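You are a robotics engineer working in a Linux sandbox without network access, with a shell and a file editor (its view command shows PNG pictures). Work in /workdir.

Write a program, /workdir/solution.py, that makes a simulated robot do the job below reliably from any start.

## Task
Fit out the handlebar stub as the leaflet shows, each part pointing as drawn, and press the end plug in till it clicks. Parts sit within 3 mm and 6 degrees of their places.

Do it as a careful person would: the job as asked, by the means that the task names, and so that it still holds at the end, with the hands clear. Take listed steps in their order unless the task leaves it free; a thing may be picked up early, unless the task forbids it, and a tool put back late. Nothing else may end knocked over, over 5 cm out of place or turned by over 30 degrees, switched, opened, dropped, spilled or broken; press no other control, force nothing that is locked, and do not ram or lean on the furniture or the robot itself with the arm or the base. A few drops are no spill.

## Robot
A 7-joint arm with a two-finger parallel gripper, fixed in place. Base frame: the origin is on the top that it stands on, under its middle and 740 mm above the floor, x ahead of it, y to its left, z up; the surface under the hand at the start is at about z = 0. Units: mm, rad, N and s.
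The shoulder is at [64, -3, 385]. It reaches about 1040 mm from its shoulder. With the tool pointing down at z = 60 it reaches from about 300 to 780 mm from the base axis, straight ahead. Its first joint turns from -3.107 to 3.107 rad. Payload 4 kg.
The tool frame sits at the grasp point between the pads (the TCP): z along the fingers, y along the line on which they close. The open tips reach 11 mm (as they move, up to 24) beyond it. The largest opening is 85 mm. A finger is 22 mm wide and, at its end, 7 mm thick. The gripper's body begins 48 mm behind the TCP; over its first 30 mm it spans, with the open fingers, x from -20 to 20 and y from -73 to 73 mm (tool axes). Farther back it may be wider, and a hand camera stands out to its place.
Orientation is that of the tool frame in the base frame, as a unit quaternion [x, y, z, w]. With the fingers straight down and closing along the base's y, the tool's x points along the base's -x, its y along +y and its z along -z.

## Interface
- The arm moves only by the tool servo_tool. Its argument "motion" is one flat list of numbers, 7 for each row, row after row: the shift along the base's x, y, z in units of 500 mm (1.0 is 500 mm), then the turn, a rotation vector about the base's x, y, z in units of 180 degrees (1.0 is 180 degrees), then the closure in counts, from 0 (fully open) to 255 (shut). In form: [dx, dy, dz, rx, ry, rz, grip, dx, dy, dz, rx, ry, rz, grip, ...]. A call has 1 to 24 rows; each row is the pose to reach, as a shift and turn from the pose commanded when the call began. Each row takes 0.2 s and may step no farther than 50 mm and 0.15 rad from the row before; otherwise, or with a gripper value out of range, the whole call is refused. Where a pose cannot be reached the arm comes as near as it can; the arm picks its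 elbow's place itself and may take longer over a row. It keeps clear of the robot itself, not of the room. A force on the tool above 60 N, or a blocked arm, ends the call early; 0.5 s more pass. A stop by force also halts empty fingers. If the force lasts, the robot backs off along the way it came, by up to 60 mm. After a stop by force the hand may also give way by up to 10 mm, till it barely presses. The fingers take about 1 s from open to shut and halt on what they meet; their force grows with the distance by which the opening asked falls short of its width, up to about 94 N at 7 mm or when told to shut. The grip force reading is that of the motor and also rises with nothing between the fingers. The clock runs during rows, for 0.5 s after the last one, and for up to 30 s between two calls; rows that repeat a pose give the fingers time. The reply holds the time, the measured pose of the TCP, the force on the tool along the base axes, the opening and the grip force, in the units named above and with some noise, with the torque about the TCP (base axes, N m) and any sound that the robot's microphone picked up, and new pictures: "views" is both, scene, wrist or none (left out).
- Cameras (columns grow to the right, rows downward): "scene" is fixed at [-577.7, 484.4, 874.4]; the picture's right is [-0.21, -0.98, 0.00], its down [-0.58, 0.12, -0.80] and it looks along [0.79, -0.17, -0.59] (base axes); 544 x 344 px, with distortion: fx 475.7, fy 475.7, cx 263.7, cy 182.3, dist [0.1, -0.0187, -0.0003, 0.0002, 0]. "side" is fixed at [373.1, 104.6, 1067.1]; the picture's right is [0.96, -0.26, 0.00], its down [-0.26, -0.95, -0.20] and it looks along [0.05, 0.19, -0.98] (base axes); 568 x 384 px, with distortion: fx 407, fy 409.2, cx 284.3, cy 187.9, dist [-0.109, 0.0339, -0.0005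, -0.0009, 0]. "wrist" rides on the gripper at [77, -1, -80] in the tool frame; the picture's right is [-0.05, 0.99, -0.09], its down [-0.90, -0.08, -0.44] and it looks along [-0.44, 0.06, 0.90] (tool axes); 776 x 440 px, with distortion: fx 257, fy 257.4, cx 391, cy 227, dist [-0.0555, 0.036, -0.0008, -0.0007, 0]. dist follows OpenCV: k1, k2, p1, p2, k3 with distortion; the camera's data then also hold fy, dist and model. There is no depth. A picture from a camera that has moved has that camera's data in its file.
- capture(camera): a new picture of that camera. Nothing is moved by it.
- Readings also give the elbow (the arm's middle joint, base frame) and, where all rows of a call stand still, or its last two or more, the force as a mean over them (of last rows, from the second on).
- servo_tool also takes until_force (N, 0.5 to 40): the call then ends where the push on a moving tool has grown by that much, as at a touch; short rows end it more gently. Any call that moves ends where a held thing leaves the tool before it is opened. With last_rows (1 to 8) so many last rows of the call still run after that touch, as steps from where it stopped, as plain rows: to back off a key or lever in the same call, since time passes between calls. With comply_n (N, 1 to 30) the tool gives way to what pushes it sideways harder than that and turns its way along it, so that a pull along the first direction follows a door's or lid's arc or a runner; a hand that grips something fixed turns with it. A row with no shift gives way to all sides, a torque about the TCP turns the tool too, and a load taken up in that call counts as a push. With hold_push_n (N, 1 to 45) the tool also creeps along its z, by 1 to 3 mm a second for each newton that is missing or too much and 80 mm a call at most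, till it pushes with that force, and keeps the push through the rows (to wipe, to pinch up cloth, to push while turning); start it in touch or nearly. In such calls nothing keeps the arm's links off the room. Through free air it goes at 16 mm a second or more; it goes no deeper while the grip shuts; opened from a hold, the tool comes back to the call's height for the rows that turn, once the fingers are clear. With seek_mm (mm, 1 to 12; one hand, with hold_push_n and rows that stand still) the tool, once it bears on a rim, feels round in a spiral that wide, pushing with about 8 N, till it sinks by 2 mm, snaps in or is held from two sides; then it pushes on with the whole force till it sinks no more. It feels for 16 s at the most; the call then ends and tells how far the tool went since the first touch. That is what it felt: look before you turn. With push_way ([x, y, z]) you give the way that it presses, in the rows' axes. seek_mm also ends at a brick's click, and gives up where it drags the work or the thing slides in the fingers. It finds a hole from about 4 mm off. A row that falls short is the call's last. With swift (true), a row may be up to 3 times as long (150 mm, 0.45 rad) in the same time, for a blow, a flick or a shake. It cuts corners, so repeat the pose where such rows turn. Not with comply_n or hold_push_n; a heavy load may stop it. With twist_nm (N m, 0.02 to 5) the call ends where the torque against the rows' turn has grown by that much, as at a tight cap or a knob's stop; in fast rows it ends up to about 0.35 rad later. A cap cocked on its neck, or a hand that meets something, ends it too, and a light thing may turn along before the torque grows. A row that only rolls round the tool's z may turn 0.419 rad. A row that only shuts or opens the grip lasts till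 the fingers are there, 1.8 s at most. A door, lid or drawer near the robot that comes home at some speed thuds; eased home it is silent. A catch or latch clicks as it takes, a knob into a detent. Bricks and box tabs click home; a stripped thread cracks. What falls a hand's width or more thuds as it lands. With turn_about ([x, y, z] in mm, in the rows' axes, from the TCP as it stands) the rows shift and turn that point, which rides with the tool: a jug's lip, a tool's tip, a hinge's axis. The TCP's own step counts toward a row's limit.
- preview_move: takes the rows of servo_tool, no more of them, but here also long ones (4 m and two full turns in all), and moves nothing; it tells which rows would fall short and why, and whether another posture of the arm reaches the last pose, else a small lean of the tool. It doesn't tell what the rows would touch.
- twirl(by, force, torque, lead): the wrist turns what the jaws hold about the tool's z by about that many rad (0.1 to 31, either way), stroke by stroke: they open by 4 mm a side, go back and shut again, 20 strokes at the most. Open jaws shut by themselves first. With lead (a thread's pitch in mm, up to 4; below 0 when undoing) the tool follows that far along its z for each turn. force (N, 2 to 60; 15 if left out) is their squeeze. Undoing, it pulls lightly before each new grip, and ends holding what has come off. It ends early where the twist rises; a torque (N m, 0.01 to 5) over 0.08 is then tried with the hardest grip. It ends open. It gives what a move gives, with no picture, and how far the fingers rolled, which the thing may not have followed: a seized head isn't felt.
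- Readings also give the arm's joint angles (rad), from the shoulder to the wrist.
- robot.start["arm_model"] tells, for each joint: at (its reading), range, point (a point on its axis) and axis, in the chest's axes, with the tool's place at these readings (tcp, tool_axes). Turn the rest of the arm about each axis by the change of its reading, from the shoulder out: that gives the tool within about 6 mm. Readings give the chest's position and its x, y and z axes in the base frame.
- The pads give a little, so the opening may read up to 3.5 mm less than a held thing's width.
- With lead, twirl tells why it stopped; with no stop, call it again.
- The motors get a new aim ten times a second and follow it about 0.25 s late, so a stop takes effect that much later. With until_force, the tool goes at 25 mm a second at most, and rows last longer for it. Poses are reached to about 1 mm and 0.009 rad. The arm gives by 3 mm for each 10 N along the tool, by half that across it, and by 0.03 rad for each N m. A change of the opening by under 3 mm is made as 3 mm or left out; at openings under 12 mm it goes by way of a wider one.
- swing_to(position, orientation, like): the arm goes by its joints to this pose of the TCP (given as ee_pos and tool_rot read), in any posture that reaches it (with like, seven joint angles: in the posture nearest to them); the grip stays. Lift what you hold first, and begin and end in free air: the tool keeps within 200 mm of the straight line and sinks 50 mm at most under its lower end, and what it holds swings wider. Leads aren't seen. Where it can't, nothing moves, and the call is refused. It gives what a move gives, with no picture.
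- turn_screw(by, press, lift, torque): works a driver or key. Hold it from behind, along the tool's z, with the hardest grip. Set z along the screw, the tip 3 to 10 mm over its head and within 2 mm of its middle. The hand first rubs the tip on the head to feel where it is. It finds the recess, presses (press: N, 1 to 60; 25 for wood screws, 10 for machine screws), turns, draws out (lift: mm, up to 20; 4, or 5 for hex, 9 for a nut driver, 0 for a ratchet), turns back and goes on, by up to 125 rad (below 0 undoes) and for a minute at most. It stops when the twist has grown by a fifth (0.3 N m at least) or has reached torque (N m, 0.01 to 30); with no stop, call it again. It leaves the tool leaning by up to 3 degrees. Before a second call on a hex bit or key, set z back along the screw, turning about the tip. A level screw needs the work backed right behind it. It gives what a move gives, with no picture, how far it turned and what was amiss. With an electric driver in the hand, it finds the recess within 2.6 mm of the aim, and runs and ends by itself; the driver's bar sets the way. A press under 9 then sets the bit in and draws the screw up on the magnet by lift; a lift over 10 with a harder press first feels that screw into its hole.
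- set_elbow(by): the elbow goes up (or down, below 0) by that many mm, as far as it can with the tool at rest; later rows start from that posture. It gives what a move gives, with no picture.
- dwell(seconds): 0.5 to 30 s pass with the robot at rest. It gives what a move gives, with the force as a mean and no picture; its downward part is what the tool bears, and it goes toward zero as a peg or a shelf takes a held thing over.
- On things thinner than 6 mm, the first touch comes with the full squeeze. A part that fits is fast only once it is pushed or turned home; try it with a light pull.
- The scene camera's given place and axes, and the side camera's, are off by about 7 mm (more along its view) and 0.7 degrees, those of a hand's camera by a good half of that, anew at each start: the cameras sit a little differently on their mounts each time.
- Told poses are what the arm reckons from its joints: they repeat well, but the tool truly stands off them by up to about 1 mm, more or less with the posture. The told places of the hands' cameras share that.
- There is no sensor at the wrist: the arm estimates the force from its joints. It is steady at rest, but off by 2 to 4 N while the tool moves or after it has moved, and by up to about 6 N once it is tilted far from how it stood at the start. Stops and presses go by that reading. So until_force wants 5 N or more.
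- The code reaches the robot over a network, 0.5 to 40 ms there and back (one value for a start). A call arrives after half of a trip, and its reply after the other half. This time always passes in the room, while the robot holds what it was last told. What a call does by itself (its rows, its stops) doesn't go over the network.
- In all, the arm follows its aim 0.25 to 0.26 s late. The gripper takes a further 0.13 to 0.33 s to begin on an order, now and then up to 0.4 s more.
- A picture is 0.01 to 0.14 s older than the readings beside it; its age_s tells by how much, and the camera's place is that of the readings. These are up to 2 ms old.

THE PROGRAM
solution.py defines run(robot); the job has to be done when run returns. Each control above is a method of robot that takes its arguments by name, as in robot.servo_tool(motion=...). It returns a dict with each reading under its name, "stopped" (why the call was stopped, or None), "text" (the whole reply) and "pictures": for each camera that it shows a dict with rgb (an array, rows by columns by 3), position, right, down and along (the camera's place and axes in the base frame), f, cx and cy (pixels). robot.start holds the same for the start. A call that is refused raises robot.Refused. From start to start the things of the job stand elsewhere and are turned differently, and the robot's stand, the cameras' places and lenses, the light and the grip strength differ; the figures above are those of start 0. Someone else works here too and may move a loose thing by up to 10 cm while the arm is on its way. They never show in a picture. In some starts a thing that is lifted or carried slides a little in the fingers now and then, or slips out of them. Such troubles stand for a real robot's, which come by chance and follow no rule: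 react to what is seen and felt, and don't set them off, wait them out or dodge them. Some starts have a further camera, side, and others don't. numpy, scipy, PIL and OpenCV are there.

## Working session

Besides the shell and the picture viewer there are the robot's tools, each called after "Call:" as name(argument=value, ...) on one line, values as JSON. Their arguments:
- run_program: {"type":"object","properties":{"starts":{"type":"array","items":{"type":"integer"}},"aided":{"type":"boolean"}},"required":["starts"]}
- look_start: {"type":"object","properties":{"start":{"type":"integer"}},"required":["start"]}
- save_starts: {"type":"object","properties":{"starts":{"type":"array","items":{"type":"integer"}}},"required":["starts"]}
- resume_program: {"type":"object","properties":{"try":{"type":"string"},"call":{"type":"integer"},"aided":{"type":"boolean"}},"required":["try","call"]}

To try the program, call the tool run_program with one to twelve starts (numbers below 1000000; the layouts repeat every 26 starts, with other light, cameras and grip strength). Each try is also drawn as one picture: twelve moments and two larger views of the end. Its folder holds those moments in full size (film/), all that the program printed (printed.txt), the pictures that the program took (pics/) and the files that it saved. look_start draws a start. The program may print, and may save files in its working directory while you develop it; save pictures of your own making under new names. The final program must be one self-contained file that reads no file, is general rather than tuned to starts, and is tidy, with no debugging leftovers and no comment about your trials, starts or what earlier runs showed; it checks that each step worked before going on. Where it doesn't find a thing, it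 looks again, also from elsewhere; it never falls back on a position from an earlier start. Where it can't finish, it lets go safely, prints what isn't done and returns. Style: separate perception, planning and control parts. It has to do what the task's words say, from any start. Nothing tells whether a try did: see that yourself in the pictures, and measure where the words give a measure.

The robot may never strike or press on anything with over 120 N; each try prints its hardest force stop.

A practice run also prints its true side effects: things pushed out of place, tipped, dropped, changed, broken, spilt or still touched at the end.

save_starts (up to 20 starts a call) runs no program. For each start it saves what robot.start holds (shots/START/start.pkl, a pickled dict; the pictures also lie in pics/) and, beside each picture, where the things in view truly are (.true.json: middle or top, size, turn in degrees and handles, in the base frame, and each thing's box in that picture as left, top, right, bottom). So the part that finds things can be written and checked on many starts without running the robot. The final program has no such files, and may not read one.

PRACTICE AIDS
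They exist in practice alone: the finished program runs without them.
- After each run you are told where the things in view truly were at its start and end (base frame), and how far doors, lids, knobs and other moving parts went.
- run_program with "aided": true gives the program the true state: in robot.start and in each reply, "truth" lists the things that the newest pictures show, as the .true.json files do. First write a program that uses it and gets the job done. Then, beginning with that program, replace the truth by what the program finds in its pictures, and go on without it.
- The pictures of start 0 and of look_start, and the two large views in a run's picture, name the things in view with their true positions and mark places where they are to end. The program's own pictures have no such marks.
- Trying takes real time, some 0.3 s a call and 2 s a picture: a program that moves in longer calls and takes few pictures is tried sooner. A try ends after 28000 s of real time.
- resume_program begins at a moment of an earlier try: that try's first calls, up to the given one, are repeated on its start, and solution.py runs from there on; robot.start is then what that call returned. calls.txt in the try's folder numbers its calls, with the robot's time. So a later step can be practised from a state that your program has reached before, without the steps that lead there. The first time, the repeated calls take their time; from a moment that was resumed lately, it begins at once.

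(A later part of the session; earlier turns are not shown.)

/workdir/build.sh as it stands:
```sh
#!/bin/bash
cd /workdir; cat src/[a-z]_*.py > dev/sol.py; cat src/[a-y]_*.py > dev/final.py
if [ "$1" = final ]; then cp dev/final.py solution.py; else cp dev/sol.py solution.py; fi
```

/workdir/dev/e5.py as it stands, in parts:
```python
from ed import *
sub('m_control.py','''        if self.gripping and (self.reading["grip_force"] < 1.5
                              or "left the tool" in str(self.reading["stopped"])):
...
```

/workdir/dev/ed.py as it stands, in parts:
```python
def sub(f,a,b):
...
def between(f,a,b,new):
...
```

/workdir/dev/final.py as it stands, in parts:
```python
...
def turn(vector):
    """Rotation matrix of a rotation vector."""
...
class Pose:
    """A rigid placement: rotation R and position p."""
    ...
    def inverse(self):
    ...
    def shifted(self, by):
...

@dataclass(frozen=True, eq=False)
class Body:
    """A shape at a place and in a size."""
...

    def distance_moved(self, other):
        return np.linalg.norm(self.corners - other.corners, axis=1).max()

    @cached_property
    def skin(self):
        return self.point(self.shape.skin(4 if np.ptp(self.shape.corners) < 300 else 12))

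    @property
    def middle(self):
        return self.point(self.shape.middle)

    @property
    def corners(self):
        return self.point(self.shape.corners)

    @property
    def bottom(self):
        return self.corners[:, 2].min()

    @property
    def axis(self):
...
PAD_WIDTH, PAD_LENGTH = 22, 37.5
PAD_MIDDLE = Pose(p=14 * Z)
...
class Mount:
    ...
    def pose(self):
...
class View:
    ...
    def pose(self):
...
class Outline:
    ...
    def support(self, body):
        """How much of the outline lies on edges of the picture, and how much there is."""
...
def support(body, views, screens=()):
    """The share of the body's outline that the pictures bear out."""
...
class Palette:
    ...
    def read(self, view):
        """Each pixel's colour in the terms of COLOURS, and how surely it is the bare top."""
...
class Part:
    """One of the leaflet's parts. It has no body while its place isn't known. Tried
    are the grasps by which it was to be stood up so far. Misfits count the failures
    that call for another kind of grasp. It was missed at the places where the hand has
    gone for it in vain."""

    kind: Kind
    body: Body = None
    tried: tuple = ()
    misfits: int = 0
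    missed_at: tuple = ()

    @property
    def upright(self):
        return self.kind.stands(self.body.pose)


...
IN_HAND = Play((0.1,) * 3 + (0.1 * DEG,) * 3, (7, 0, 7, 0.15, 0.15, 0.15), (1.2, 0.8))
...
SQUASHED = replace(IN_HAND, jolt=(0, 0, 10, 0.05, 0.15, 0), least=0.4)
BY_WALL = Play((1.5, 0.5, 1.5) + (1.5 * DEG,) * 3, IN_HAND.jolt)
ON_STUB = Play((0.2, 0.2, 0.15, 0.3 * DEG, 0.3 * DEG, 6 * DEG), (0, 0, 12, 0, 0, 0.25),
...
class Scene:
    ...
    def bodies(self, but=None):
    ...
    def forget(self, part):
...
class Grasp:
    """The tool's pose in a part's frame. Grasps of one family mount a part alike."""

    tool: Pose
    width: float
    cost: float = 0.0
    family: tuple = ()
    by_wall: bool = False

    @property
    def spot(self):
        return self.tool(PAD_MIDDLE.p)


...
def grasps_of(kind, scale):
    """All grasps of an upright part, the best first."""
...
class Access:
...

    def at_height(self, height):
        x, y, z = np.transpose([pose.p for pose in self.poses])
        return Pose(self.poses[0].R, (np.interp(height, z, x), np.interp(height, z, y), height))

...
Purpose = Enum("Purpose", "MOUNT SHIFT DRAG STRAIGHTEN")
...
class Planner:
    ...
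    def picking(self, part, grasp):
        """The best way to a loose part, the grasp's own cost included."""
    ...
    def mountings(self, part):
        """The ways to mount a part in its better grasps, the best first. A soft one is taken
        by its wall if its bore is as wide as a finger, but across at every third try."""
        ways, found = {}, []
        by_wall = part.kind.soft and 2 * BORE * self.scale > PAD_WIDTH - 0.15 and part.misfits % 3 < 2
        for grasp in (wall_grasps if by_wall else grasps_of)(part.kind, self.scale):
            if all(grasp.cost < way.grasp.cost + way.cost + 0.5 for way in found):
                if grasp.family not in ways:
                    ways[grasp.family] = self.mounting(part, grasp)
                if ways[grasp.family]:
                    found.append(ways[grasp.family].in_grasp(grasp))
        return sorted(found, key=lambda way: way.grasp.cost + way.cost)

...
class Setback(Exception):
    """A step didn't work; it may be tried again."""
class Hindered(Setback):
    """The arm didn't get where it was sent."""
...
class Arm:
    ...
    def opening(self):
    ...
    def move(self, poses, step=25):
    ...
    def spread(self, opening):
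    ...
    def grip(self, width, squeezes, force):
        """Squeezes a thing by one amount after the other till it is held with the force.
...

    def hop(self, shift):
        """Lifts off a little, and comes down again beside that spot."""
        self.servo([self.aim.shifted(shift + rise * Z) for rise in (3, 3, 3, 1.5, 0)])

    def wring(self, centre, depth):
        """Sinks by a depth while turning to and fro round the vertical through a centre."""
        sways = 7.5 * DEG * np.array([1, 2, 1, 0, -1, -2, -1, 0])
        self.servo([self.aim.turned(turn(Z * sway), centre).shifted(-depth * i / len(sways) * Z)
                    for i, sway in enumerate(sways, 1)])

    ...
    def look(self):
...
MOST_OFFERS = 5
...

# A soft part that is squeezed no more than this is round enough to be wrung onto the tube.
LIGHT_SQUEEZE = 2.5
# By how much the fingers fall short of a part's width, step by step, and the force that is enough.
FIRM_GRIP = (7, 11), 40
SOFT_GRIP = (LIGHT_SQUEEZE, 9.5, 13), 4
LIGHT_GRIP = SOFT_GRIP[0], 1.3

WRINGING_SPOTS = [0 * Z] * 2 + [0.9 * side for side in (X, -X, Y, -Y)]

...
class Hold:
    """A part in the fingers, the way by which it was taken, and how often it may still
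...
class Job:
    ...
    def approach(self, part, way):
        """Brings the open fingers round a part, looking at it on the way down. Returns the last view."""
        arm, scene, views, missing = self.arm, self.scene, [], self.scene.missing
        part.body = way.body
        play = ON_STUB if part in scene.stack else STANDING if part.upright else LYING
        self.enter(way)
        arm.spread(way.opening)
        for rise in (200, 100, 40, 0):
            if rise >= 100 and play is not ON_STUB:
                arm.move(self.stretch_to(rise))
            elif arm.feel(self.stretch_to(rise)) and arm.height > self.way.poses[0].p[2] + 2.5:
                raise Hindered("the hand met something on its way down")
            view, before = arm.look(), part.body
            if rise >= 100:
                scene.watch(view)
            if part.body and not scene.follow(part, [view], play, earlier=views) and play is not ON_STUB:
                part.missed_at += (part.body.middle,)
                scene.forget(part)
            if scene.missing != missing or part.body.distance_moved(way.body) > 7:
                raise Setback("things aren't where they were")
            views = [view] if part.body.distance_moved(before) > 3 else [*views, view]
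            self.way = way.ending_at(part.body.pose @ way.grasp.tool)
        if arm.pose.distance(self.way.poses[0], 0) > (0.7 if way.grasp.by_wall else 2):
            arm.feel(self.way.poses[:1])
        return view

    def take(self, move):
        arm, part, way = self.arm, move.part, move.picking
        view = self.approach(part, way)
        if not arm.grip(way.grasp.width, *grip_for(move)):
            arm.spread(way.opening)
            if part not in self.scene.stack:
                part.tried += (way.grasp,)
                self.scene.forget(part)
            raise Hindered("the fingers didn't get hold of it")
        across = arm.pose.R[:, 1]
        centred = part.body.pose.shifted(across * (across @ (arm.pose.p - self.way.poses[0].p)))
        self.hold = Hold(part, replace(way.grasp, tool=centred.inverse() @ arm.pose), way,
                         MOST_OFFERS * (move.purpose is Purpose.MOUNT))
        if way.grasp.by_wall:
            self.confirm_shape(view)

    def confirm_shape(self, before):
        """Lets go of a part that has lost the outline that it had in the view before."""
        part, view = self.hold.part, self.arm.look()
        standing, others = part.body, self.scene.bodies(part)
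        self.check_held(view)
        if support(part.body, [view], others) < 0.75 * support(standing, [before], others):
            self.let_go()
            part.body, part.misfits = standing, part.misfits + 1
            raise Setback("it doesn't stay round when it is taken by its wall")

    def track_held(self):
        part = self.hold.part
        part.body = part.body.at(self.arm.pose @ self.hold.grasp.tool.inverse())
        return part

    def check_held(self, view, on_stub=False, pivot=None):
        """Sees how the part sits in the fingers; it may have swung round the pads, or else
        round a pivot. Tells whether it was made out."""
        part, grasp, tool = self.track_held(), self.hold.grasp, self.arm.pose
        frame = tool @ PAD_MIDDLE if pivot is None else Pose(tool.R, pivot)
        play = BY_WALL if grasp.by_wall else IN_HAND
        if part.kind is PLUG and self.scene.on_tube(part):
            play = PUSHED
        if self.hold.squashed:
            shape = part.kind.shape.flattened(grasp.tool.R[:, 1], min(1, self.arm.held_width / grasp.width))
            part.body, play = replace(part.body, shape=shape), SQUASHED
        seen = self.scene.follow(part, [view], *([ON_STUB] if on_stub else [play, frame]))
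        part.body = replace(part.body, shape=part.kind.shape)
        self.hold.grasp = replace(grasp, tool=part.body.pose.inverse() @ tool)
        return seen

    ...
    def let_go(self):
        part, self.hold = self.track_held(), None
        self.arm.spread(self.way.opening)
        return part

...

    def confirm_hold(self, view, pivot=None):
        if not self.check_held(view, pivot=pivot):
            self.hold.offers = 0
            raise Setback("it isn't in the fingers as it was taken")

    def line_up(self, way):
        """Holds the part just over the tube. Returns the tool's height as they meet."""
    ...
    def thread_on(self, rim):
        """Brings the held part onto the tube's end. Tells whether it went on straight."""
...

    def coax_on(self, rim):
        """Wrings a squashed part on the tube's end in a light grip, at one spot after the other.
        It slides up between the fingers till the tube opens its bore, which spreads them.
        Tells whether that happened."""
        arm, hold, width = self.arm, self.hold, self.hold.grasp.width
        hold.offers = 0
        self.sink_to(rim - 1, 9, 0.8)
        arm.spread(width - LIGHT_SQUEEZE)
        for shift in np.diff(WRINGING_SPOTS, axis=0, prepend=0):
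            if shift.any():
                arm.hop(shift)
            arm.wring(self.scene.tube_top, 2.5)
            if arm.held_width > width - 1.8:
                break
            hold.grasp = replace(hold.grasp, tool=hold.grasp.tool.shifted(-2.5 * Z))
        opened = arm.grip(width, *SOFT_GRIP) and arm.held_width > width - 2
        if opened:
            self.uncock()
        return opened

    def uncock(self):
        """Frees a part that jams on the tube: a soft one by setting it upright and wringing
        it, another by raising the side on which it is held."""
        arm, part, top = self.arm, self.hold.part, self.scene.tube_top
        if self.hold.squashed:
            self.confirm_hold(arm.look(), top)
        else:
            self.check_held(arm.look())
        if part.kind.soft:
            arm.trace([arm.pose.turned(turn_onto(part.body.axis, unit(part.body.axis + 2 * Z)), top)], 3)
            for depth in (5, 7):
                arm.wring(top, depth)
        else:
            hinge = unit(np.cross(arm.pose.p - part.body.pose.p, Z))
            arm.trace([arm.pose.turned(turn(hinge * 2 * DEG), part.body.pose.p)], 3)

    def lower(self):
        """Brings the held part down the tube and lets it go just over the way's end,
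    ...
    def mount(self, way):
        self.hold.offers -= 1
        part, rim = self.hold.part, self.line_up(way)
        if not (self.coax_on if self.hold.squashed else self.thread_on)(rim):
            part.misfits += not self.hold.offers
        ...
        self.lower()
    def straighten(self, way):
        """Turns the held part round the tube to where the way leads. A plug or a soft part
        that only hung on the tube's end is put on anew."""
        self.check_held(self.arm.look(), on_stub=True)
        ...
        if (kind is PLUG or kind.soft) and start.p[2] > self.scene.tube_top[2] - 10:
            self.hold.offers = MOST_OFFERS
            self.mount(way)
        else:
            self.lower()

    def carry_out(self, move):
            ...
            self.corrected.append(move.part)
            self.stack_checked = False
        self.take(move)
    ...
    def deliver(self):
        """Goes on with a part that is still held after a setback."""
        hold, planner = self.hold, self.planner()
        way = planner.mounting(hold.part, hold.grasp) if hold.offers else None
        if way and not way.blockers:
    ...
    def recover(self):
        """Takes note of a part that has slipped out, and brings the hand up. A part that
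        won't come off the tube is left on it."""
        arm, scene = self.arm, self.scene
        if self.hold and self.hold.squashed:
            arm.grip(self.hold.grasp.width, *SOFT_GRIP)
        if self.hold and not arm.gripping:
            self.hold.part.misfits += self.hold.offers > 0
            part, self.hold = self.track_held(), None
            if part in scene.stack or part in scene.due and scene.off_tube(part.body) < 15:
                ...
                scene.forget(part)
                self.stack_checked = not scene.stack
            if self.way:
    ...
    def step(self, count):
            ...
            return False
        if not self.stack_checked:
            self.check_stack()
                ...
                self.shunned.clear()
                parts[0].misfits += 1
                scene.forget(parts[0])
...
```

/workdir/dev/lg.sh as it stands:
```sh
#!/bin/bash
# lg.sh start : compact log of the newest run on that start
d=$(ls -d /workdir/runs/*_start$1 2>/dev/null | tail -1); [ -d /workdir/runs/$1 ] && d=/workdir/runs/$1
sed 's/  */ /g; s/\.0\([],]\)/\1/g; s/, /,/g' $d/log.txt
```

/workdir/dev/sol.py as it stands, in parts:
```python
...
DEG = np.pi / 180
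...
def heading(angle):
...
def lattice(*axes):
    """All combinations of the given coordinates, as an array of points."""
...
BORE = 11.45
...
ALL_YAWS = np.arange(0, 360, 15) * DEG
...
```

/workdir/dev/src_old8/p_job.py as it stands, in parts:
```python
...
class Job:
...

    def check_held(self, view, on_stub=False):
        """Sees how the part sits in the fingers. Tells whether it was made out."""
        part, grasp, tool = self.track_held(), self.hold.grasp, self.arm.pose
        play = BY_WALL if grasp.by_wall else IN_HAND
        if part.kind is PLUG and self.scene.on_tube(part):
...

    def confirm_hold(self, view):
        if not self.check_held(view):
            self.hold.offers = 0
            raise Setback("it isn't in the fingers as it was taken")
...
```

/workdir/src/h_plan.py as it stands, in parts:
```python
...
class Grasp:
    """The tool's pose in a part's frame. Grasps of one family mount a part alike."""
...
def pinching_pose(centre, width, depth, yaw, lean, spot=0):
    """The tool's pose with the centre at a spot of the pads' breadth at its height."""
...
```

```bash
cd /workdir; for r in 080_start54 080_start24; do echo == $r; dev/lg.sh $r | grep -n "^!!\|left the tool\|thud\|^PLAN\|locate" | cut -c1-190 | head -24; done; echo; dev/lg.sh 080_start24 | awk '/rim/{c++} c==1' | head -22 | cut -c1-150
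```

```text
== 080_start54
27: locate bar end [541.6,98.2,-10.7] yaw 110.1 up [-0,0,1] 0.77 3.0s | err [-0.6,-0.2,-1.2] yaw 0.1 tilt 0/1
28: locate lock ring [670.8,103.4,-10.7] yaw -165.0 up [-0,0,1] 0.79 1.2s | err [0.8,-0.6,-1.5] yaw 0.0 tilt 0/0
29: locate lock ring [495.7,320.6,-10.7] yaw -90.0 up [0,0,1] 0.77 0.7s | err [-0.3,-0.4,-1.5] yaw 0.0 tilt 0/0
30: locate rubber grip [335.9,371.8,-10.7] yaw -164.8 up [-0,-0,1] 0.81 3.3s | err [-0.1,-0.2,-1.6] yaw 0.0 tilt 0/0
31: locate gear shifter [600.2,251.9,-10.7] yaw -46.7 up [-0,-0,1] 0.59 2.2s | err [-1.7,-5,-1.4] yaw 0.3 tilt 0/0
32: locate bell [719.1,321,-10.7] yaw -170.8 up [-0,0,1] 0.67 2.1s | err [-1.5,0.3,-2.1] yaw 0.2 tilt 0/0
33: locate end plug [244.8,206.5,4.3] yaw 30.0 up [0,0,1] 0.63 1.1s | err [-1.2,-1.5,-1.9] yaw 0.0 tilt 0/0
34: locate brake lever [335.7,146.2,-10.7] yaw 43.0 up [-0,0,1] 0.49 4.5s | err [-1.6,-2.2,-1.7] yaw 0.0 tilt 0/0
36:PLAN rubber grip stub [[-1,0,109] w5 lean 45 open 14 n2 c0.20 at [336,372,-9] tilt 0] [[-1,0,109] w5 lean 45 open 14 n2 c0.20 at [399,303,118] tilt 0] 0.2s
62:!! (45,5,14) lean45 z-214/t0 it isn't in the fingers as it was taken
90: locate rubber grip [336,364.5,-9.5] yaw 75.0 up [-0,-0,1] 0.82 1.0s | err [-0,-0.5,-0.7] yaw 0.0 tilt 0/0
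91:PLAN rubber grip stub [[-0,-2,109] w5 lean 35 open 14 n2 c0.20 at [336,365,-9] tilt 0] [[-0,-2,109] w5 lean 35 open 14 n2 c0.20 at [399,303,118] tilt 0] 0.2s
131:!! (35,5,14) lean35 z21/t0 z5/t0 z-7/t1 ONz-81/t0 
144:PLAN rubber grip stub [[0,-1,109] w5 lean 45 open 14 n2 c0.20 at [238,393,-9] tilt 0] [[0,-1,109] w5 lean 45 open 14 n2 c0.20 at [399,303,118] tilt 0] 0.1s
183:!! (45,5,22) lean45 z22/t0 z4/t1 z-9/t1 ONz-83/t0 
211: locate rubber grip None None 7.8s 
235: locate rubber grip None None 21.7s 
252: locate rubber grip None None 9.1s 
269: locate rubber grip None None 10.7s 
277: locate rubber grip None None 4.9s 
294: locate rubber grip None None 10.4s 
311: locate rubber grip None None 10.7s 
328: locate rubber grip None None 9.6s 
== 080_start24
28: locate bar end [459.4,377.4,-5] yaw -106.9 up [-0,0,1] 0.67 1.5s | err [-1.1,1.3,-1.3] yaw 0.1 tilt 0/1
29: locate lock ring [741.9,184.2,-5] yaw -120.0 up [0,-0,1] 0.74 1.3s | err [0.9,1.2,-0.7] yaw 0.0 tilt 0/0
30: locate lock ring [568.4,284.8,-5] yaw -90.0 up [0,0,1] 0.73 0.8s | err [0.4,1.8,-0.7] yaw 0.0 tilt 0/0
31: locate rubber grip [637,193.1,-5] yaw 48.8 up [0,-0,1] 0.73 3.2s | err [1,1.1,-1.1] yaw 0.0 tilt 0/0
32: locate gear shifter [623.3,282.6,-5] yaw 123.5 up [-0,-0,1] 0.59 2.8s | err [1.2,4.8,-0.6] yaw 0.5 tilt 0/0
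33: locate bell [772.8,290.8,-5] yaw -48.8 up [-0,-0,1] 0.54 2.3s | err [-0.3,0.8,-1.1] yaw -0.8 tilt 0/0
34: locate end plug [414.5,226.6,10.2] yaw -75.0 up [-0,-0,1] 0.83 1.4s | err [-0.5,1.6,-1.1] yaw 0.0 tilt 0/0
35: locate brake lever [370.7,298.9,-5] yaw 141.5 up [-0,0,1] 0.62 4.3s | err [0.6,0.4,-1.1] yaw 0.5 tilt 0/0
37:PLAN rubber grip stub [[-0,-1,111] w5 lean 45 open 14 n2 c0.20 at [637,193,-4] tilt 0] [[-0,-1,111] w5 lean 45 open 14 n2 c0.20 at [509,209,124] tilt 0] 0.2s
74: #53 138s servo 24r [0,0,94.7] -> [500.7,217.9,343.2] F [3,-1,-1] w 14.0 0.0 thud 
75:!! (45,5,14) lean45 z21/t0 z3/t1 z-9/t2 ONz-90/t0 
100: locate rubber grip None None 10.2s 
124: locate rubber grip None None 18.3s 
141: locate rubber grip None None 8.9s 
157: locate rubber grip None None 7.2s 
165: locate rubber grip None None 4.7s 
182: locate rubber grip None None 9.6s 
199: locate rubber grip None None 9.9s 
216: locate rubber grip None None 8.7s 

 rim 334.1 end [501.1,217.8,244.8]
 #49 126s servo 15r [0,0,-11.5] 9 -> [501.1,217.2,326.6] F [2,-1,0] w 14.0 0.0 
 #50 127s servo 1r [0,0,0] -> [501.1,217.2,326.8] F [2,-1,0] w 14.0 0.1 PIC 
 follow hand rubber grip d [-0.6,-0.1,0.2] rot [-0.1,-0.2,0.1] sup 0.75>0.82 | err [0.9,-1,1.2] yaw 0.0 tilt 0/2
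 #51 132s servo 20r [0,0,-78.7] 12 -> [501.4,217.5,247.3] F [2,-2,1] w 14.0 0.0 
 #52 133s servo 1r [0,0,0] -> [501.5,217.5,247.5] F [2,-1,1] w 14.0 0.1 PIC 
 #53 138s servo 24r [0,0,94.7] -> [500.7,217.9,343.2] F [3,-1,-1] w 14.0 0.0 thud 
!! (45,5,14) lean45 z21/t0 z3/t1 z-9/t2 ONz-90/t0 
 #54 140s servo 5r [-0.4,0.1,61.5] -> [500.6,218.1,403.8] F [1,-1,-0] w 14.0 0.8 
 set_down [[1,2,111] w5 lean 47 open 14 n2 c0.40 at [569,59,-4] tilt 0]
 #55 142s swing -> [559.2,65,404] F [2,0,-1] w 14.0 0.1 
 #56 143s servo 1r [0,0,0] -> [559.2,65.5,403.7] F [2,0,-1] w 14.0 0.0 PIC 
 follow hand rubber grip LOST d [0,0,0] rot [0,0,0] sup 0.01>0.01 | err [60.6,-149.1,263.1] yaw 0.0 tilt 0/0
 #57 146s servo 10r [0,0,-237.5] -> [558.9,65.1,166] F [1,-1,-0] w 14.0 0.0 
 #58 149s servo 12r [0,0,-47] 10 -> [559.3,65,118.5] F [2,-1,-1] w 14.0 0.3 
 #59 152s servo 10r [0,0,-4] 6 -> [558.8,65.3,115.7] F [2,-1,-1] w 14.0 0.1 
 #60 153s servo 3r [0,0,0] -> [558.8,65.3,115.7] F [2,-1,-1] w 0.0 74.4 
 forget rubber grip
 #61 158s servo 21r [0,0.1,288.5] -> [558.6,65.1,404.1] F [1,-2,0] w 0.0 74.7 
 #62 160s servo 3r [0,0,0] -> [558.4,65,403.4] F [1,-2,-0] w 85.0 0.1 
 #63 163s swing -> [524.6,40.3,374.8] F [2,-0,-1] w 85.0 0.0 
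 #64 165s swing -> [514.7,101.7,326.1] F [1,-0,2] w 85.0 0.1 
```

```bash
cd /workdir; dev/lg.sh 080_start54 | awk '/^PLAN/{c++} c==1' | head -34 | cut -c1-170; echo; dev/lg.sh 080_start61 | awk '/rim/{c++} c==2' | head -24 | cut -c1-150; grep -c "left the tool" runs/080*/log.txt
```

```text
PLAN rubber grip stub [[-1,0,109] w5 lean 45 open 14 n2 c0.20 at [336,372,-9] tilt 0] [[-1,0,109] w5 lean 45 open 14 n2 c0.20 at [399,303,118] tilt 0] 0.2s
 #27 81s swing -> [363.1,171,384.9] F [0,-1,0] w 85.1 0.0 
 #28 84s swing -> [375.3,218.5,421.4] F [1,-1,1] w 85.1 0.1 
 #29 88s swing -> [367.9,287.8,426.1] F [2,-0,1] w 85.1 0.2 
 #30 91s swing -> [327.7,369.5,393.4] F [1,0,1] w 85.1 0.1 
 #31 93s servo 3r [0,0,0] -> [327.6,369.7,393.5] F [1,1,-0] w 0.0 45.9 
 #32 95s servo 4r [0,0,-84] -> [326.7,369.3,309.8] F [2,1,0] w 0.0 45.2 
 #33 96s servo 1r [0,0,0] -> [326.8,369.2,309.5] F [2,0,0] w 0.0 46.0 PIC 
 follow top rubber grip d [0,0,0] rot [0,0,0] sup 0.69>0.69 | err [0,-0.4,-0.7] yaw 0.0 tilt 0/0
 #34 97s servo 5r [0,0,-100] -> [327.2,369.3,209.6] F [0,1,0] w 0.0 45.2 
 #35 98s servo 1r [0,0,0] -> [327.3,369.3,210.1] F [0,1,0] w 0.0 45.3 PIC 
 follow top rubber grip d [0.6,-0.1,-0] rot [0,0,0] sup 0.83>0.89 | err [0.6,-0.5,-0.7] yaw 0.0 tilt 0/0
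 #36 102s servo 16r [0.6,-0.1,-60] 10 -> [327.4,369.2,149.7] F [2,1,0] w 0.0 45.5 
 #37 103s servo 1r [0,0,0] -> [327.5,369.1,149.9] F [2,1,1] w 0.0 45.7 PIC 
 follow top rubber grip d [0,0.1,0] rot [0,0,0] sup 0.83>0.84 | err [0.6,-0.4,-0.7] yaw 0.0 tilt 0/0
 #38 106s servo 10r [0,0.1,-40] 10 -> [327.4,369,110] F [1,0,1] w 0.0 45.6 
 #39 106s servo 1r [0,0,0] -> [327.5,368.9,110.2] F [1,0,1] w 0.0 45.5 PIC 
 follow top rubber grip d [-0,0.1,0.1] rot [-0,0,0] sup 0.72>0.74 | err [0.6,-0.3,-0.6] yaw 0.0 tilt 0/0
 #40 109s servo 3r [0,0,0] -> [327.4,369,110.3] F [1,0,1] w 14.0 0.1 
 route (25,[394,394,394,394,394,394,394,394,394,394]) 0.0s
 #41 114s servo 24r [5.5,-4.8,284.1] -> [332.7,364.4,394.1] F [1,0,-1] w 14.0 0.0 
 #42 119s servo 24r [33.3,-29.3,0] -> [366.9,335.1,394.2] F [1,-0,-0] w 14.0 0.1 
 #43 123s servo 15r [27.8,-24.4,0] -> [394.4,310.6,393.5] F [2,-2,1] w 14.0 0.0 
 #44 124s servo 5r [0,0,-48.1] -> [393.9,310.6,345.4] F [1,-1,1] w 14.0 0.1 
 #45 125s servo 1r [0,0,0] -> [394.1,310.7,345.9] F [1,-1,1] w 14.0 0.0 PIC 
 follow hand rubber grip LOST d [0,0,0] rot [0,0,0] sup 0.04>0.04 | err [63.3,-62.3,235] yaw 0.0 tilt 0/0
!! (45,5,14) lean45 z-214/t0 it isn't in the fingers as it was taken
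 #46 127s servo 4r [-0.4,0,48] -> [393.8,310.6,394.2] F [2,-2,-0] w 14.0 0.1 
 set_down [[-0,-0,110] w5 lean 45 open 14 n2 c0.40 at [220,393,-9] tilt 0]
 #47 130s swing -> [298.7,289.1,428.2] F [0,-2,0] w 14.0 0.0 
 #48 133s swing -> [223.4,331.9,429.1] F [-1,1,0] w 14.0 0.0 
 #49 136s swing -> [224,384.8,393.7] F [-1,1,1] w 14.0 0.0 
 #50 137s servo 1r [0,0,0] -> [223.9,384.9,394] F [-1,1,1] w 14.0 0.0 PIC 
 follow hand rubber grip LOST d [0,0,0] rot [0,0,0] sup 0.10>0.10 | err [-116.9,28.1,283.1] yaw 0.0 tilt 0/0

 rim 290.3 end [493.9,189.9,225.4]
 #85 208s servo 15r [0,0,-11.5] 9 -> [494.5,190.5,289.7] F [0,-0,0] w 14.5 0.1 touch 
 #86 211s servo 11r [-0.6,-0.6,-6.9] 9 -> [493.7,189.6,288.6] F [-1,-2,3] w 14.5 0.0 touch 
 #87 216s servo 3r [0,0,0] 9 4 -> [492.4,191.4,286.4] F [-2,1,5] w 14.5 0.0 stopped in row 3: it sank and bears again,or is held from two sides; the c
 #88 217s servo 1r [0,0,0] -> [492.6,191.3,286] F [-1,-2,4] w 13.9 0.0 PIC 
 follow hand rubber grip d [0.3,1.5,-0.3] rot [-0.7,0.5,0.5] sup 0.44>0.74 | err [-1.6,-3.3,-2.9] yaw 0.0 tilt 2/2
 #89 219s servo 15r [0,0,-58] 12 -> [493.4,190.5,288.2] F [0,-1,7] w 14.5 0.0 touch 
 #90 220s servo 16r [-1,0.9,-59.8] 12 -> [493.5,191,288.6] F [-1,-2,4] w 13.9 0.0 touch 
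 #91 221s servo 1r [0,0,0] -> [493.2,190.4,289.2] F [1,1,4] w 14.5 0.1 PIC 
 follow hand rubber grip d [3,-3.1,-3.2] rot [1.4,1.9,-1] sup 0.22>0.72 | err [-0.1,-2.2,-0.8] yaw 0.0 tilt 3/4
 #92 223s servo 5r [0.1,2.9,0.3] -> [492.1,193.4,288.6] F [1,-2,4] w 14.9 0.0 
 #93 225s servo 8r [0,0,-5] -> [492.7,194,285.4] F [-2,-1,3] w 14.5 0.1 
 #94 227s servo 8r [0,0,-7] -> [492.3,194,280.7] F [-1,-1,11] w 14.5 0.0 
 #95 228s servo 14r [0,0,-52.3] 12 -> [493.1,194.2,279.8] F [-1,-0,6] w 14.5 0.2 touch 
 #96 230s servo 14r [-0.8,-0.2,-51.4] 12 -> [492.1,194.6,284.1] F [-2,-1,6] w 14.5 0.0 touch 
 #97 230s servo 15r [0.2,-0.6,-55.7] 12 -> [492,194.9,286.7] F [1,-1,3] w 13.9 0.2 touch 
 #98 232s servo 16r [0.3,-0.9,-58.3] 12 -> [492.7,194.5,287.2] F [1,-2,3] w 13.9 0.1 touch 
 #99 232s servo 1r [0,0,0] -> [492.8,193.9,287.9] F [2,2,9] w 13.9 0.1 PIC 
 follow hand rubber grip d [1.3,1.1,-1.1] rot [-0.5,1,0.4] sup 0.49>0.73 | err [-0.5,-2.3,-1.8] yaw 0.0 tilt 2/3
 #100 234s servo 3r [0.6,1.2,0.5] -> [492.8,195.5,287.9] F [-1,-3,2] w 14.5 0.1 
 #101 236s servo 8r [0,0,-5] -> [492.8,195.6,285.2] F [-1,-1,8] w 13.9 0.0 
 #102 238s servo 8r [0,0,-7] -> [494.2,196.2,279.4] F [0,0,12] w 14.5 0.0 
 #103 240s servo 13r [0,0,-51] 12 -> [494.2,195.3,271.2] F [-1,-1,7] w 14.5 0.0 touch 
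 #104 241s servo 12r [0,0.9,-42.8] 12 -> [494.5,196.6,272.2] F [1,0,13] w 14.5 0.1 touch 
runs/080_start24/log.txt:0
runs/080_start54/log.txt:0
runs/080_start61/log.txt:0
runs/080_start66/log.txt:0
```

```bash
cd /workdir; for r in 080_start61 080_start66; do dev/lg.sh $r | grep -B4 -A2 "^ rim" | grep -v "PIC\|^--\|servo 1r" | cut -c1-130; done; sed -n '/def straightening/,$p' src/h_plan.py; sed -n '/def sites/,/def straightening/p' src/h_plan.py
```

```text
 follow hand rubber grip d [-0,0.2,-0.1] rot [-0.1,0.1,0.1] sup 0.69>0.69 | err [-0.3,-1.4,0.4] yaw 0.0 tilt 0/0
 tube [0.14,-0,0]
 rim 289.9 end [492.4,192.7,225]
 #53 145s servo 15r [0,0,-11.5] 9 -> [492.3,193.5,282] F [-1,-2,-2] w 14.5 0.0 
 follow hand rubber grip d [-0.2,0.1,0.1] rot [-0.1,0,0] sup 0.74>0.75 | err [-0.4,-1.4,-0.8] yaw 0.0 tilt 0/0
 tube [0.1,-0.04,0]
 rim 290.3 end [493.9,189.9,225.4]
 #85 208s servo 15r [0,0,-11.5] 9 -> [494.5,190.5,289.7] F [0,-0,0] w 14.5 0.1 touch 
 #86 211s servo 11r [-0.6,-0.6,-6.9] 9 -> [493.7,189.6,288.6] F [-1,-2,3] w 14.5 0.0 touch 
 follow hand rubber grip d [0.1,0,-0.3] rot [-0,-0.2,0] sup 0.65>0.65 | err [0.3,-1.4,-0.5] yaw 0.0 tilt 0/0
 tube [0.04,-0.01,0]
 rim 289.5 end [492.4,191.3,224.6]
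 #183 434s servo 15r [0,0,-11.5] 9 -> [492.1,191,281.4] F [-1,-1,-2] w 22.8 0.1 
 follow hand rubber grip d [0.4,3.1,0.2] rot [-1.3,0.4,-1.3] sup 0.40>0.38 | err [4.1,-2.7,-0.6] yaw 0.0 tilt 2/4
 tube [-0.04,-0.05,-0]
 #219 519s servo 4r [0.4,-0,-1] -> [488.1,176.3,293.5] F [-1,0,-1] w 14.5 0.1 
 rim 289.5 end [488.1,175.9,224.7]
 #220 522s servo 15r [0,0,-11.5] 9 -> [488.6,175.8,288.7] F [-0,0,2] w 14.5 0.2 touch 
 #221 524s servo 9r [-0.5,0.1,-6.7] 9 -> [488,176.2,288.9] F [0,-1,0] w 14.5 0.0 touch 
 follow hand rubber grip d [-0.5,0.1,-0.3] rot [-0.1,-0.1,0] sup 0.71>0.74 | err [-0.8,-0.5,0.3] yaw 0.0 tilt 0/0
 tube [-0,-0,0]
 rim 291.5 end [496.1,183,226.6]
 #257 617s servo 15r [0,0,-11.5] 9 -> [496,182.8,284] F [1,0,0] w 14.5 0.0 
 follow hand rubber grip d [0.2,0.3,-0] rot [-0.1,-0.3,0.1] sup 0.61>0.63 | err [0.4,-2,-0.6] yaw 0.0 tilt 0/0
 tube [0.13,-0,0]
 rim 289.3 end [492.3,190.3,224.4]
 #288 682s servo 15r [0,0,-11.5] 9 -> [492.3,189.8,281.7] F [-0,-0,-2] w 31.4 0.0 
 follow hand rubber grip d [-0.4,0.2,-0] rot [-0.1,-0.3,0.1] sup 0.62>0.64 | err [-0.5,-0.8,-0.1] yaw 0.0 tilt 0/0
 tube [-0.18,-0.01,-0]
 rim 290.6 end [455.5,229.9,224.4]
 #48 129s servo 15r [0,0,-11.5] 9 -> [456,230.2,282.7] F [2,1,-1] w 14.4 0.1 
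 follow hand rubber grip d [-0,-0.2,-0.1] rot [0.1,0.2,-0.1] sup 0.71>0.72 | err [-0.3,-1.1,-0.5] yaw 0.0 tilt 0/0
 tube [-0.02,-0,0]
 rim 292.7 end [457.3,227.7,226.5]
 #80 197s servo 15r [0,0,-11.5] 9 -> [457.5,227.5,285.8] F [1,2,0] w 14.8 0.1 
 follow hand rubber grip d [0.4,-0.2,-0.4] rot [0,-0.1,-0] sup 0.58>0.60 | err [0.4,-0.6,-0.6] yaw 0.0 tilt 0/1
 tube [-0.1,-0,-0]
 rim 291.9 end [455.9,227.3,225.6]
 #112 261s servo 15r [0,0,-11.5] 9 -> [456.4,227.2,284.5] F [2,1,2] w 23.2 0.1 
 follow hand rubber grip d [-0.1,0.5,0.1] rot [-0.2,-0,-0.2] sup 0.36>0.35 | err [-121.9,160.9,226] yaw 0.0 tilt 0/90
 tube [-0,-0.07,0]
 rim 291.9 end [453.8,210.4,225.7]
 #148 346s servo 15r [0,0,-11.5] 9 -> [454,210.4,285.1] F [2,1,-2] w 13.9 0.0 
 follow hand rubber grip d [-1.2,-0.3,0.9] rot [0.1,-0.8,-0] sup 0.61>0.68 | err [-0.9,0.2,-0.9] yaw 0.0 tilt 1/178
 tube [-0.11,-0,0.01]
 #222 533s servo 2r [-0,-0.1,-0.7] -> [460.4,220.1,298.5] F [3,-0,1] w 14.4 0.0 
 rim 294.6 end [460.8,220.2,228.4]
 #223 536s servo 15r [0,0,-11.5] 9 -> [461,220.2,287.1] F [2,-1,-0] w 14.4 0.0 
 follow hand rubber grip d [0.1,0.1,-0.2] rot [-0,0.3,0] sup 0.56>0.57 | err [0.5,-2.2,-1.3] yaw 0.0 tilt 0/180
 tube [-0.11,-0,-0]
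 rim 291.7 end [455.5,229.2,225.5]
 #255 604s servo 15r [0,0,-11.5] 9 -> [455.8,229.5,284.6] F [1,-1,0] w 31.6 0.0 
    def straightening(self, part):
        """A move that turns a fitted part toward its seat and brings it down, or None.
        One that is down already is best taken far from the tube."""
        scene, down = self.scene, self.scene.is_down(part)
        yaw = scene.yaw_on_stub(part.body)
        yaw -= 0 if part.kind.round else np.clip(yaw, -40 * DEG, 40 * DEG)
        turned = part.body.at(scene.seat(part).pose @ Pose(turn(Z * yaw)))
        for grasp in sorted(grasps_of(part.kind, self.scale),
                            key=lambda grasp: grasp.cost - down * np.hypot(*grasp.spot[:2]) / 10):
            picking = self.access(part, part.body, grasp, on_stub=True, aslant=down)
            if picking and all(self.clearance([picking.poses[0]] * 2, grasp.width, other.body) > -1
                               for other in scene.stack if other is not part):
                placing = (self.access(part, turned, grasp, on_stub=True, aslant=True) if down
                           else self.mounting(part, grasp, [yaw]))
                if placing and not picking.blockers + placing.blockers:
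                    return Move(Purpose.STRAIGHTEN, part, picking, placing)
        return None

    def next_move(self, parts):
        """The move that brings one of these like parts nearer to being fitted, or None."""
        placings, best = self.mountings(parts[0]), None
        if not placings:
            return None
        if placings[0].blockers:
            self.reserved = [Body(self.hand.wrist, placings[0].poses[0])]
        for move in filter(None, map(self.shifting, placings[0].blockers + self.scene.overhung_by(parts[0]))):
            return move
        for placing in placings:
            for part in parts:
                promising = not best or placing.grasp.cost + placing.cost < best.cost
                if part.upright and promising and not placing.blockers:
                    picking = self.picking(part, placing.grasp)
                    if picking and not picking.blockers:
                        best = cheapest([best, Move(Purpose.MOUNT, part, picking, placing)])
        for part in parts:
            best = best or self.shifting(part)
        return best
    def sites(self, part, lying):
        """Level frames on the top for a part that will lie so, each with the cost of
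        taking it from there as the next move needs, the best first."""
        body, wanted, found = part.body.at(lying), {}, []
        upright = part.kind.stands(lying)
        for grasp in ([way.grasp for way in self.mountings(part)] if upright
                      else self.righting_grasps(part, body)):
            wanted.setdefault(grasp.family, grasp)
        for rank, place in enumerate(self.roomy_places(part)):
            frames = [Pose(turn(Z * yaw), place) for yaw in ALL_YAWS[::2]]
            ways = [cheapest(self.access(part, body.at(frame @ lying), grasp)
                             for grasp in list(wanted.values())[:3]) for frame in frames]
            ways = [cheapest(ways)] * len(ways) if part.kind.round and upright else ways
            found += [((way.cost if way else self.BLOCKED) + rank / 10, frame)
                      for way, frame in zip(ways, frames)]
        return sorted(found, key=lambda option: option[0])

    def track_is_free(self, part, picking, end):
        """Whether a part that was taken so can go just over the top to the tool's end pose."""
        kinematics, relief, start = self.kinematics, self.scene.relief, picking.poses[0]
        joints, width = kinematics.posture(start, kinematics.posture(picking.poses[-1])), picking.grasp.width
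        for i, share in enumerate(np.linspace(0, 1, 2 + int(start.distance(end, 100) / 15))[1:]):
            tool = start.toward(end, share)
            body, joints = part.body.at(tool @ picking.grasp.tool.inverse()), kinematics.posture(tool, joints)
            if (not kinematics.reaches(tool) or kinematics.strain(joints) > 0.7
                    or not self.over_relief([tool], width)
                    or i > 1 and np.isfinite(self.heights[relief.index(body.skin)]).any()
                    or any(self.clearance([tool, tool], width, other, body) < min(2 * i, 5)
                           for other in self.scene.bodies(part) + [ROBOT_STAND])):
                return False
        return True

    def carrying_cost(self, part, picking, placing):
        """Grows with the height from which a part could fall between two ways."""
        joints = self.kinematics.posture(picking.poses[0], self.kinematics.posture(picking.poses[-1]))
        route = self.low_route(part, picking.grasp, joints, picking, placing) or placing.poses
        return max(0, max(pose.p[2] for pose in route) - placing.poses[0].p[2] - 100) / 300

    def setting_down(self, part, grasp, picking=None, drawn=False):
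        """The best way to put a held part on the top, or None. A part that is drawn from
        where it was picked needs a free track."""
        release, best = self.release(part, grasp), None
        key = (part, *release.lying.R.round(1).ravel())
        if key not in self.known_sites:
            self.known_sites[key] = self.sites(part, release.lying)
        for cost, frame in self.known_sites[key]:
            body = part.body.at(frame @ release.held)
            if cost < (best.cost if best else 2 if drawn else np.inf) and body.distance_moved(part.body) > 25:
                way = self.access(part, body, grasp, aslant=not part.kind.stands(release.held))
                if way and not way.blockers and (not drawn or self.track_is_free(part, picking, way.poses[0])):
                    cost += self.carrying_cost(part, picking, way) if picking and not drawn else 0
                    best = cheapest([best, replace(way, cost=way.cost + cost)])
        return best

    def shifting(self, part, waiting=()):
        """A move that brings a part to a better place or stands it up, or first shifts
        one that is in its way."""
        pickings = []
        for grasp in (grasps_of(part.kind, self.scale) if part.upright
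                      else self.righting_grasps(part, part.body)):
            if sum(way.cost < grasp.cost + 0.2 for way in pickings) < 6:
                way = self.picking(part, grasp)
                if way and not set(way.blockers) & set(waiting):
                    pickings.append(way)
        pickings.sort(key=lambda way: way.cost)
        free, best = [way for way in pickings if not way.blockers][:8], None
        for purpose in [Purpose.DRAG] * bool(part.upright) + [Purpose.SHIFT]:
            moves = (Move(purpose, part, way, self.setting_down(part, way.grasp, way, purpose is Purpose.DRAG))
                     for way in free)
            best = best or cheapest(move for move in moves if move.placing)
        for blocker in dict.fromkeys(p for way in pickings for p in way.blockers):
            best = best or self.shifting(blocker, (*waiting, part))
        return best or self.dragging(part)

    def dragging(self, part):
        """A move that draws a part out of a spot where it can't be taken, or None."""
        body = part.body
        shifts = np.array([0 * Z] + [far * heading(yaw) for far in (60, 120) for yaw in ALL_YAWS[::2]])
        scores = self.handiness(part)[self.scene.relief.index(body.middle + shifts)]
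        shifts = [shifts[i] for i in np.argsort(-scores) if scores[i] > scores[0] + 10]
        for picking in (self.access(part, body, grasp) for grasp in rough_grasps(body) if shifts):
            for shift in shifts if picking and not picking.blockers else ():
                placing = self.access(part, body.at(body.pose.shifted(shift)), picking.grasp)
                if placing and not placing.blockers and self.track_is_free(part, picking, placing.poses[0]):
                    return Move(Purpose.DRAG, part, picking, placing)
        return None

    def straightening(self, part):
```

```bash
cd /workdir; grep -h "follow hand rubber grip" runs/06[3-9]*/log.txt runs/07[018]*/log.txt | grep -o "LOST\|sup [0-9.]*>[0-9.]*" | sed 's/.*>//' | sort | awk '{printf "%s ",$1}'; echo; python - <<'E'
import sys; sys.path.insert(0,'/workdir/dev')
from ed import *
import re
# planning
between('h_plan','@lru_cache(16)\ndef wall_grasps','def fallen_grasps','''@lru_cache(16)
def bore_grasps(kind, scale, outward):
    """The grasps that keep an upright sleeve round, the best first: by its wall, with the
    corner of one pad in its bore, or outward, with the corners of both."""
    chord, found = 10.5 if outward else 14 * scale, []
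    inner, outer = np.sqrt((BORE * scale) ** 2 - chord ** 2 / 4), kind.shape.solids[0].radius * scale
    width, radius, sides = (9, 0, (0,)) if outward else (outer - inner, (inner + outer) / 2, (-90, 90))
    for lean, side, yaw in lattice((45, 35, 25, -25, -35, -45), sides, ALL_YAWS).reshape(-1, 3):
        centre = kind.height * scale * Z + radius * heading(yaw + side * DEG)
        tool = pinching_pose(centre, width, chord * np.sin(2 * abs(lean) * DEG) / 2, yaw, lean * DEG)
        found.append(Grasp(tool, width, (45 - abs(lean)) / 40 + 1.5 * (lean < 0), (lean, side), True, outward))
    return sorted(found, key=lambda grasp: grasp.cost)


''')
E
cat dev/ed.py; sed -n 160,186p src/h_plan.py
```

```text
0.08 0.09 0.33 0.33 0.34 0.35 0.38 0.59 0.60 0.61 0.62 0.62 0.62 0.63 0.63 0.64 0.64 0.64 0.64 0.65 0.65 0.66 0.66 0.66 0.67 0.67 0.67 0.67 0.67 0.67 0.68 0.69 0.69 0.69 0.69 0.69 0.69 0.69 0.71 0.72 0.73 0.73 0.73 0.73 0.73 0.74 0.74 0.74 0.75 0.75 0.76 0.76 0.76 0.77 0.77 0.77 0.77 0.78 0.78 0.79 LOST LOST 
def sub(f,a,b):
    f='/workdir/src/'+f.removesuffix('.py')+'.py'; s=open(f).read(); assert s.count(a)==1,(f,a,s.count(a)); open(f,'w').write(s.replace(a,b))
def between(f,a,b,new):
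    f='/workdir/src/'+f.removesuffix('.py')+'.py'; s=open(f).read(); assert s.count(a)==1,(f,a,s.count(a)); i=s.index(a); j=s.index(b,i+1) if b else len(s); open(f,'w').write(s[:i]+new+s[j:])
    found = [Grasp(pinching_pose(np.multiply(p.centre, scale), p.width * scale,
                                 (p.depth + 1.5) * scale - 1.5, yaw * DEG, lean * DEG, spot),
                   p.width * scale, p.cost + abs(lean - p.lean) / (50 if lean > 0 else 35) + abs(spot),
                   (p, lean, 0 if kind.round else yaw, spot))
             for p in kind.pinches for yaw in p.yaws for lean in LEANS for spot in p.spots]
    return sorted(found, key=lambda grasp: grasp.cost)


@lru_cache(16)
def bore_grasps(kind, scale, outward):
    """The grasps that keep an upright sleeve round, the best first: by its wall, with the
    corner of one pad in its bore, or outward, with the corners of both."""
    chord, found = 10.5 if outward else 14 * scale, []
    inner, outer = np.sqrt((BORE * scale) ** 2 - chord ** 2 / 4), kind.shape.solids[0].radius * scale
    width, radius, sides = (9, 0, (0,)) if outward else (outer - inner, (inner + outer) / 2, (-90, 90))
    for lean, side, yaw in lattice((45, 35, 25, -25, -35, -45), sides, ALL_YAWS).reshape(-1, 3):
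        centre = kind.height * scale * Z + radius * heading(yaw + side * DEG)
        tool = pinching_pose(centre, width, chord * np.sin(2 * abs(lean) * DEG) / 2, yaw, lean * DEG)
        found.append(Grasp(tool, width, (45 - abs(lean)) / 40 + 1.5 * (lean < 0), (lean, side), True, outward))
    return sorted(found, key=lambda grasp: grasp.cost)


def fallen_grasps(kind, body):
    """All grasps of a part that lies on another face."""
    up, floor, found = body.pose.R[2], body.bottom, []
    waists = [waist for solid in kind.shape.solids for waist in solid.waists(up)]
    for i, (centre, across, width) in enumerate([*waists, *kind.spans]):
```

```bash
cd /workdir; grep "follow hand rubber grip" runs/06[3-9]*/log.txt runs/07[018]*/log.txt | grep ">0\.3" | sed 's/  */ /g' | cut -c1-190; python - <<'E'
import sys; sys.path.insert(0,'/workdir/dev')
from ed import *
sub('h_plan','''    """The tool's pose in a part's frame. Grasps of one family mount a part alike."""
''','''    """The tool's pose in a part's frame. Grasps of one family mount a part alike. Some
    have a finger in the part's bore; outward ones have both there, and hold by opening."""
''')
sub('h_plan','''    by_wall: bool = False
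''','''    in_bore: bool = False
    outward: bool = False
''')
sub('h_plan','''    def at_height(self, height):''','''    @property
    def free_opening(self):
        """The opening at which the fingers are free of the body."""
        return 0 if self.grasp.outward else self.opening

    def at_height(self, height):''')
sub('h_plan','''        """The ways to mount a part in its better grasps, the best first. A soft one is taken
        by its wall if its bore is as wide as a finger, but across at every third try."""
        ways, found = {}, []
        by_wall = part.kind.soft and 2 * BORE * self.scale > PAD_WIDTH - 0.15 and part.misfits % 3 < 2
        for grasp in (wall_grasps if by_wall else grasps_of)(part.kind, self.scale):
''','''        """The ways to mount a part in its better grasps, the best first. A soft one is held
        outward if its bore is narrower than a finger, else by its wall and outward in turn."""
        ways, found, kind = {}, [], part.kind
        outward = 2 * BORE * self.scale < PAD_WIDTH or part.attempts % 2 == 1
        for grasp in bore_grasps(kind, self.scale, outward) if kind.soft else grasps_of(kind, self.scale):
''')
for f in ('h_plan','p_job','f_scene','z_debug'):
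    p=f'/workdir/src/{f}.py'; s=open(p).read().replace('by_wall','in_bore').replace('BY_WALL','BY_BORE'); open(p,'w').write(s)
sub('f_scene','''    are the grasps by which it was to be stood up so far. Misfits count the failures
    that call for another kind of grasp. It was missed at the places where the hand has
    gone for it in vain."""''','''    are the grasps by which it was to be stood up so far, attempts count those to mount
    it. It was missed at the places where the hand has gone for it in vain."""''')
sub('f_scene','misfits: int','attempts: int')
sub('f_scene','(1.5 * DEG,) * 3, IN_HAND.jolt)','(1.5 * DEG,) * 3, IN_HAND.jolt, least=0.4)')
# control
between('m_control','    def hop(self, shift):','    def wring','')
# job
between('p_job','# A soft part that is squeezed no more','@dataclass\nclass Hold','''# By how much the fingers fall short of a part's width, step by step, and the force that is enough.
FIRM_GRIP = (7, 11), 40
SOFT_GRIP = (3, 9.5, 13), 4


''')
sub('p_job','''        arm.spread(way.opening)
        for rise''','''        arm.spread(way.free_opening)
        for rise''')
between('p_job','    def take(self, move):','    def track_held','''    def take(self, move):
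        arm, part, way, grasp = self.arm, move.part, move.picking, move.picking.grasp
        view = self.approach(part, way)
        hold = Hold(part, grasp, way, MOST_OFFERS * (move.purpose is Purpose.MOUNT))
        part.attempts += move.purpose is Purpose.MOUNT
        if grasp.outward:
            arm.spread(way.opening)
        elif not arm.grip(grasp.width, *(SOFT_GRIP if hold.squashed else FIRM_GRIP)):
            arm.spread(way.opening)
            if part not in self.scene.stack:
                part.tried += (grasp,)
                self.scene.forget(part)
            raise Hindered("the fingers didn't get hold of it")
        across = arm.pose.R[:, 1]
        centred = part.body.pose.shifted(across * (across @ (arm.pose.p - self.way.poses[0].p)))
        self.hold, hold.grasp = hold, replace(grasp, tool=centred.inverse() @ arm.pose)
        if grasp.in_bore:
            self.confirm_shape(view)

    def confirm_shape(self, before):
        """Lets go of a part that has lost the outline that it had in the view before."""
        part, view = self.hold.part, self.arm.look()
        standing, others = part.body, self.scene.bodies(part)
        self.check_held(view)
        if support(part.body, [view], others) < 0.75 * support(standing, [before], others):
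            self.let_go().body = standing
            raise Setback("it doesn't stay round in this grasp")

''')
sub('p_job','''    def check_held(self, view, on_stub=False, pivot=None):
        """Sees how the part sits in the fingers; it may have swung round the pads, or else
        round a pivot. Tells whether it was made out."""
        part, grasp, tool = self.track_held(), self.hold.grasp, self.arm.pose
        frame = tool @ PAD_MIDDLE if pivot is None else Pose(tool.R, pivot)
''','''    def check_held(self, view, on_stub=False):
        """Sees how the part sits in the fingers. Tells whether it was made out."""
        part, grasp, tool = self.track_held(), self.hold.grasp, self.arm.pose
''')
sub('p_job','[play, frame]))','[play, tool @ PAD_MIDDLE]))')
sub('p_job','''    def confirm_hold(self, view, pivot=None):
        if not self.check_held(view, pivot=pivot):
''','''    def confirm_hold(self, view):
        if not self.check_held(view):
''')
sub('p_job','''        if self.hold.squashed:
            self.confirm_hold(arm.look(), top)
        else:
            self.check_held(arm.look())
''','''        self.check_held(arm.look())
''')
sub('p_job','''        self.arm.spread(self.way.opening)
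        return part''','''        self.arm.spread(self.way.free_opening)
        return part''')
between('p_job','    def coax_on(self, rim):','    def uncock','')
between('p_job','''        part, rim = self.hold.part, self.line_up(way)''','    def straighten','''        if not self.thread_on(self.line_up(way)):
            raise Setback("it didn't go onto the tube")
        self.lower()

''')
sub('p_job','''            self.hold.offers = MOST_OFFERS
            self.mount(way)
        else:
            self.lower()
''','''            self.hold.offers = 0 if kind.soft else MOST_OFFERS
            raise Setback("it only hung on the tube's end")
        self.lower()
''')
sub('p_job','''        that only hung on the tube's end is put on anew."""''','''        that only hung on the tube's end is to be put on anew."""''')
sub('p_job','''        hold, planner = self.hold, self.planner()
''','''        hold = self.hold
        if hold.part in self.scene.stack:
            self.scene.stack.remove(hold.part)
        planner = self.planner()
''')
sub('p_job','''        won't come off the tube is left on it."""
        arm, scene = self.arm, self.scene
        if self.hold and self.hold.squashed:
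            arm.grip(self.hold.grasp.width, *SOFT_GRIP)
        if self.hold and not arm.gripping:
            self.hold.part.misfits += self.hold.offers > 0
''','''        won't come off the tube is left on it. The fingers don't feel an outward hold."""
        arm, scene = self.arm, self.scene
        if self.hold and not (arm.gripping or self.hold.grasp.outward):
''')
sub('p_job','self.stack_checked = not scene.stack','self.stack_checked = False')
sub('p_job','        if not self.stack_checked:','        if scene.stack and not self.stack_checked:')
sub('p_job','parts[0].misfits += 1','parts[0].attempts += 1')
E
./build.sh; python -m pyflakes dev/final.py 2>/dev/null | head; grep -n "misfits\|LIGHT_\|WRINGING" src/*; awk 'length>116' dev/final.py | head; wc -l dev/final.py
```

```text
runs/063_start52/log.txt: follow hand rubber grip d [0.7, -7.7, -1.4] rot [2.9, 0.5, -2.9] sup 0.10>0.33 | err [0.7, 3.0, -0.1] yaw 0.0 tilt 4/1
runs/063_start52/log.txt: follow hand rubber grip d [1.2, -6.8, -2.3] rot [2.5, 1.0, -2.5] sup 0.07>0.34 | err [0.2, -3.9, -0.3] yaw 0.0 tilt 4/1
runs/071_start61/log.txt: follow hand rubber grip d [1.2, -0.3, -1.6] rot [-0.5, 1.4, 0.5] sup 0.26>0.38 | err [2.4, -1.3, -1.1] yaw 0.0 tilt 2/4
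runs/071_start66/log.txt: follow hand rubber grip d [-4.6, -3.7, 2.9] rot [0.9, -1.7, -0.9] sup 0.08>0.33 | err [4.0, 3.2, -0.1] yaw 0.0 tilt 2/1
runs/071_start66/log.txt: follow hand rubber grip d [-0.1, -2.6, -0.5] rot [0.6, 0.1, -0.6] sup 0.12>0.35 | err [-1.8, -0.3, -0.6] yaw 0.0 tilt 1/1
2634 dev/final.py
```

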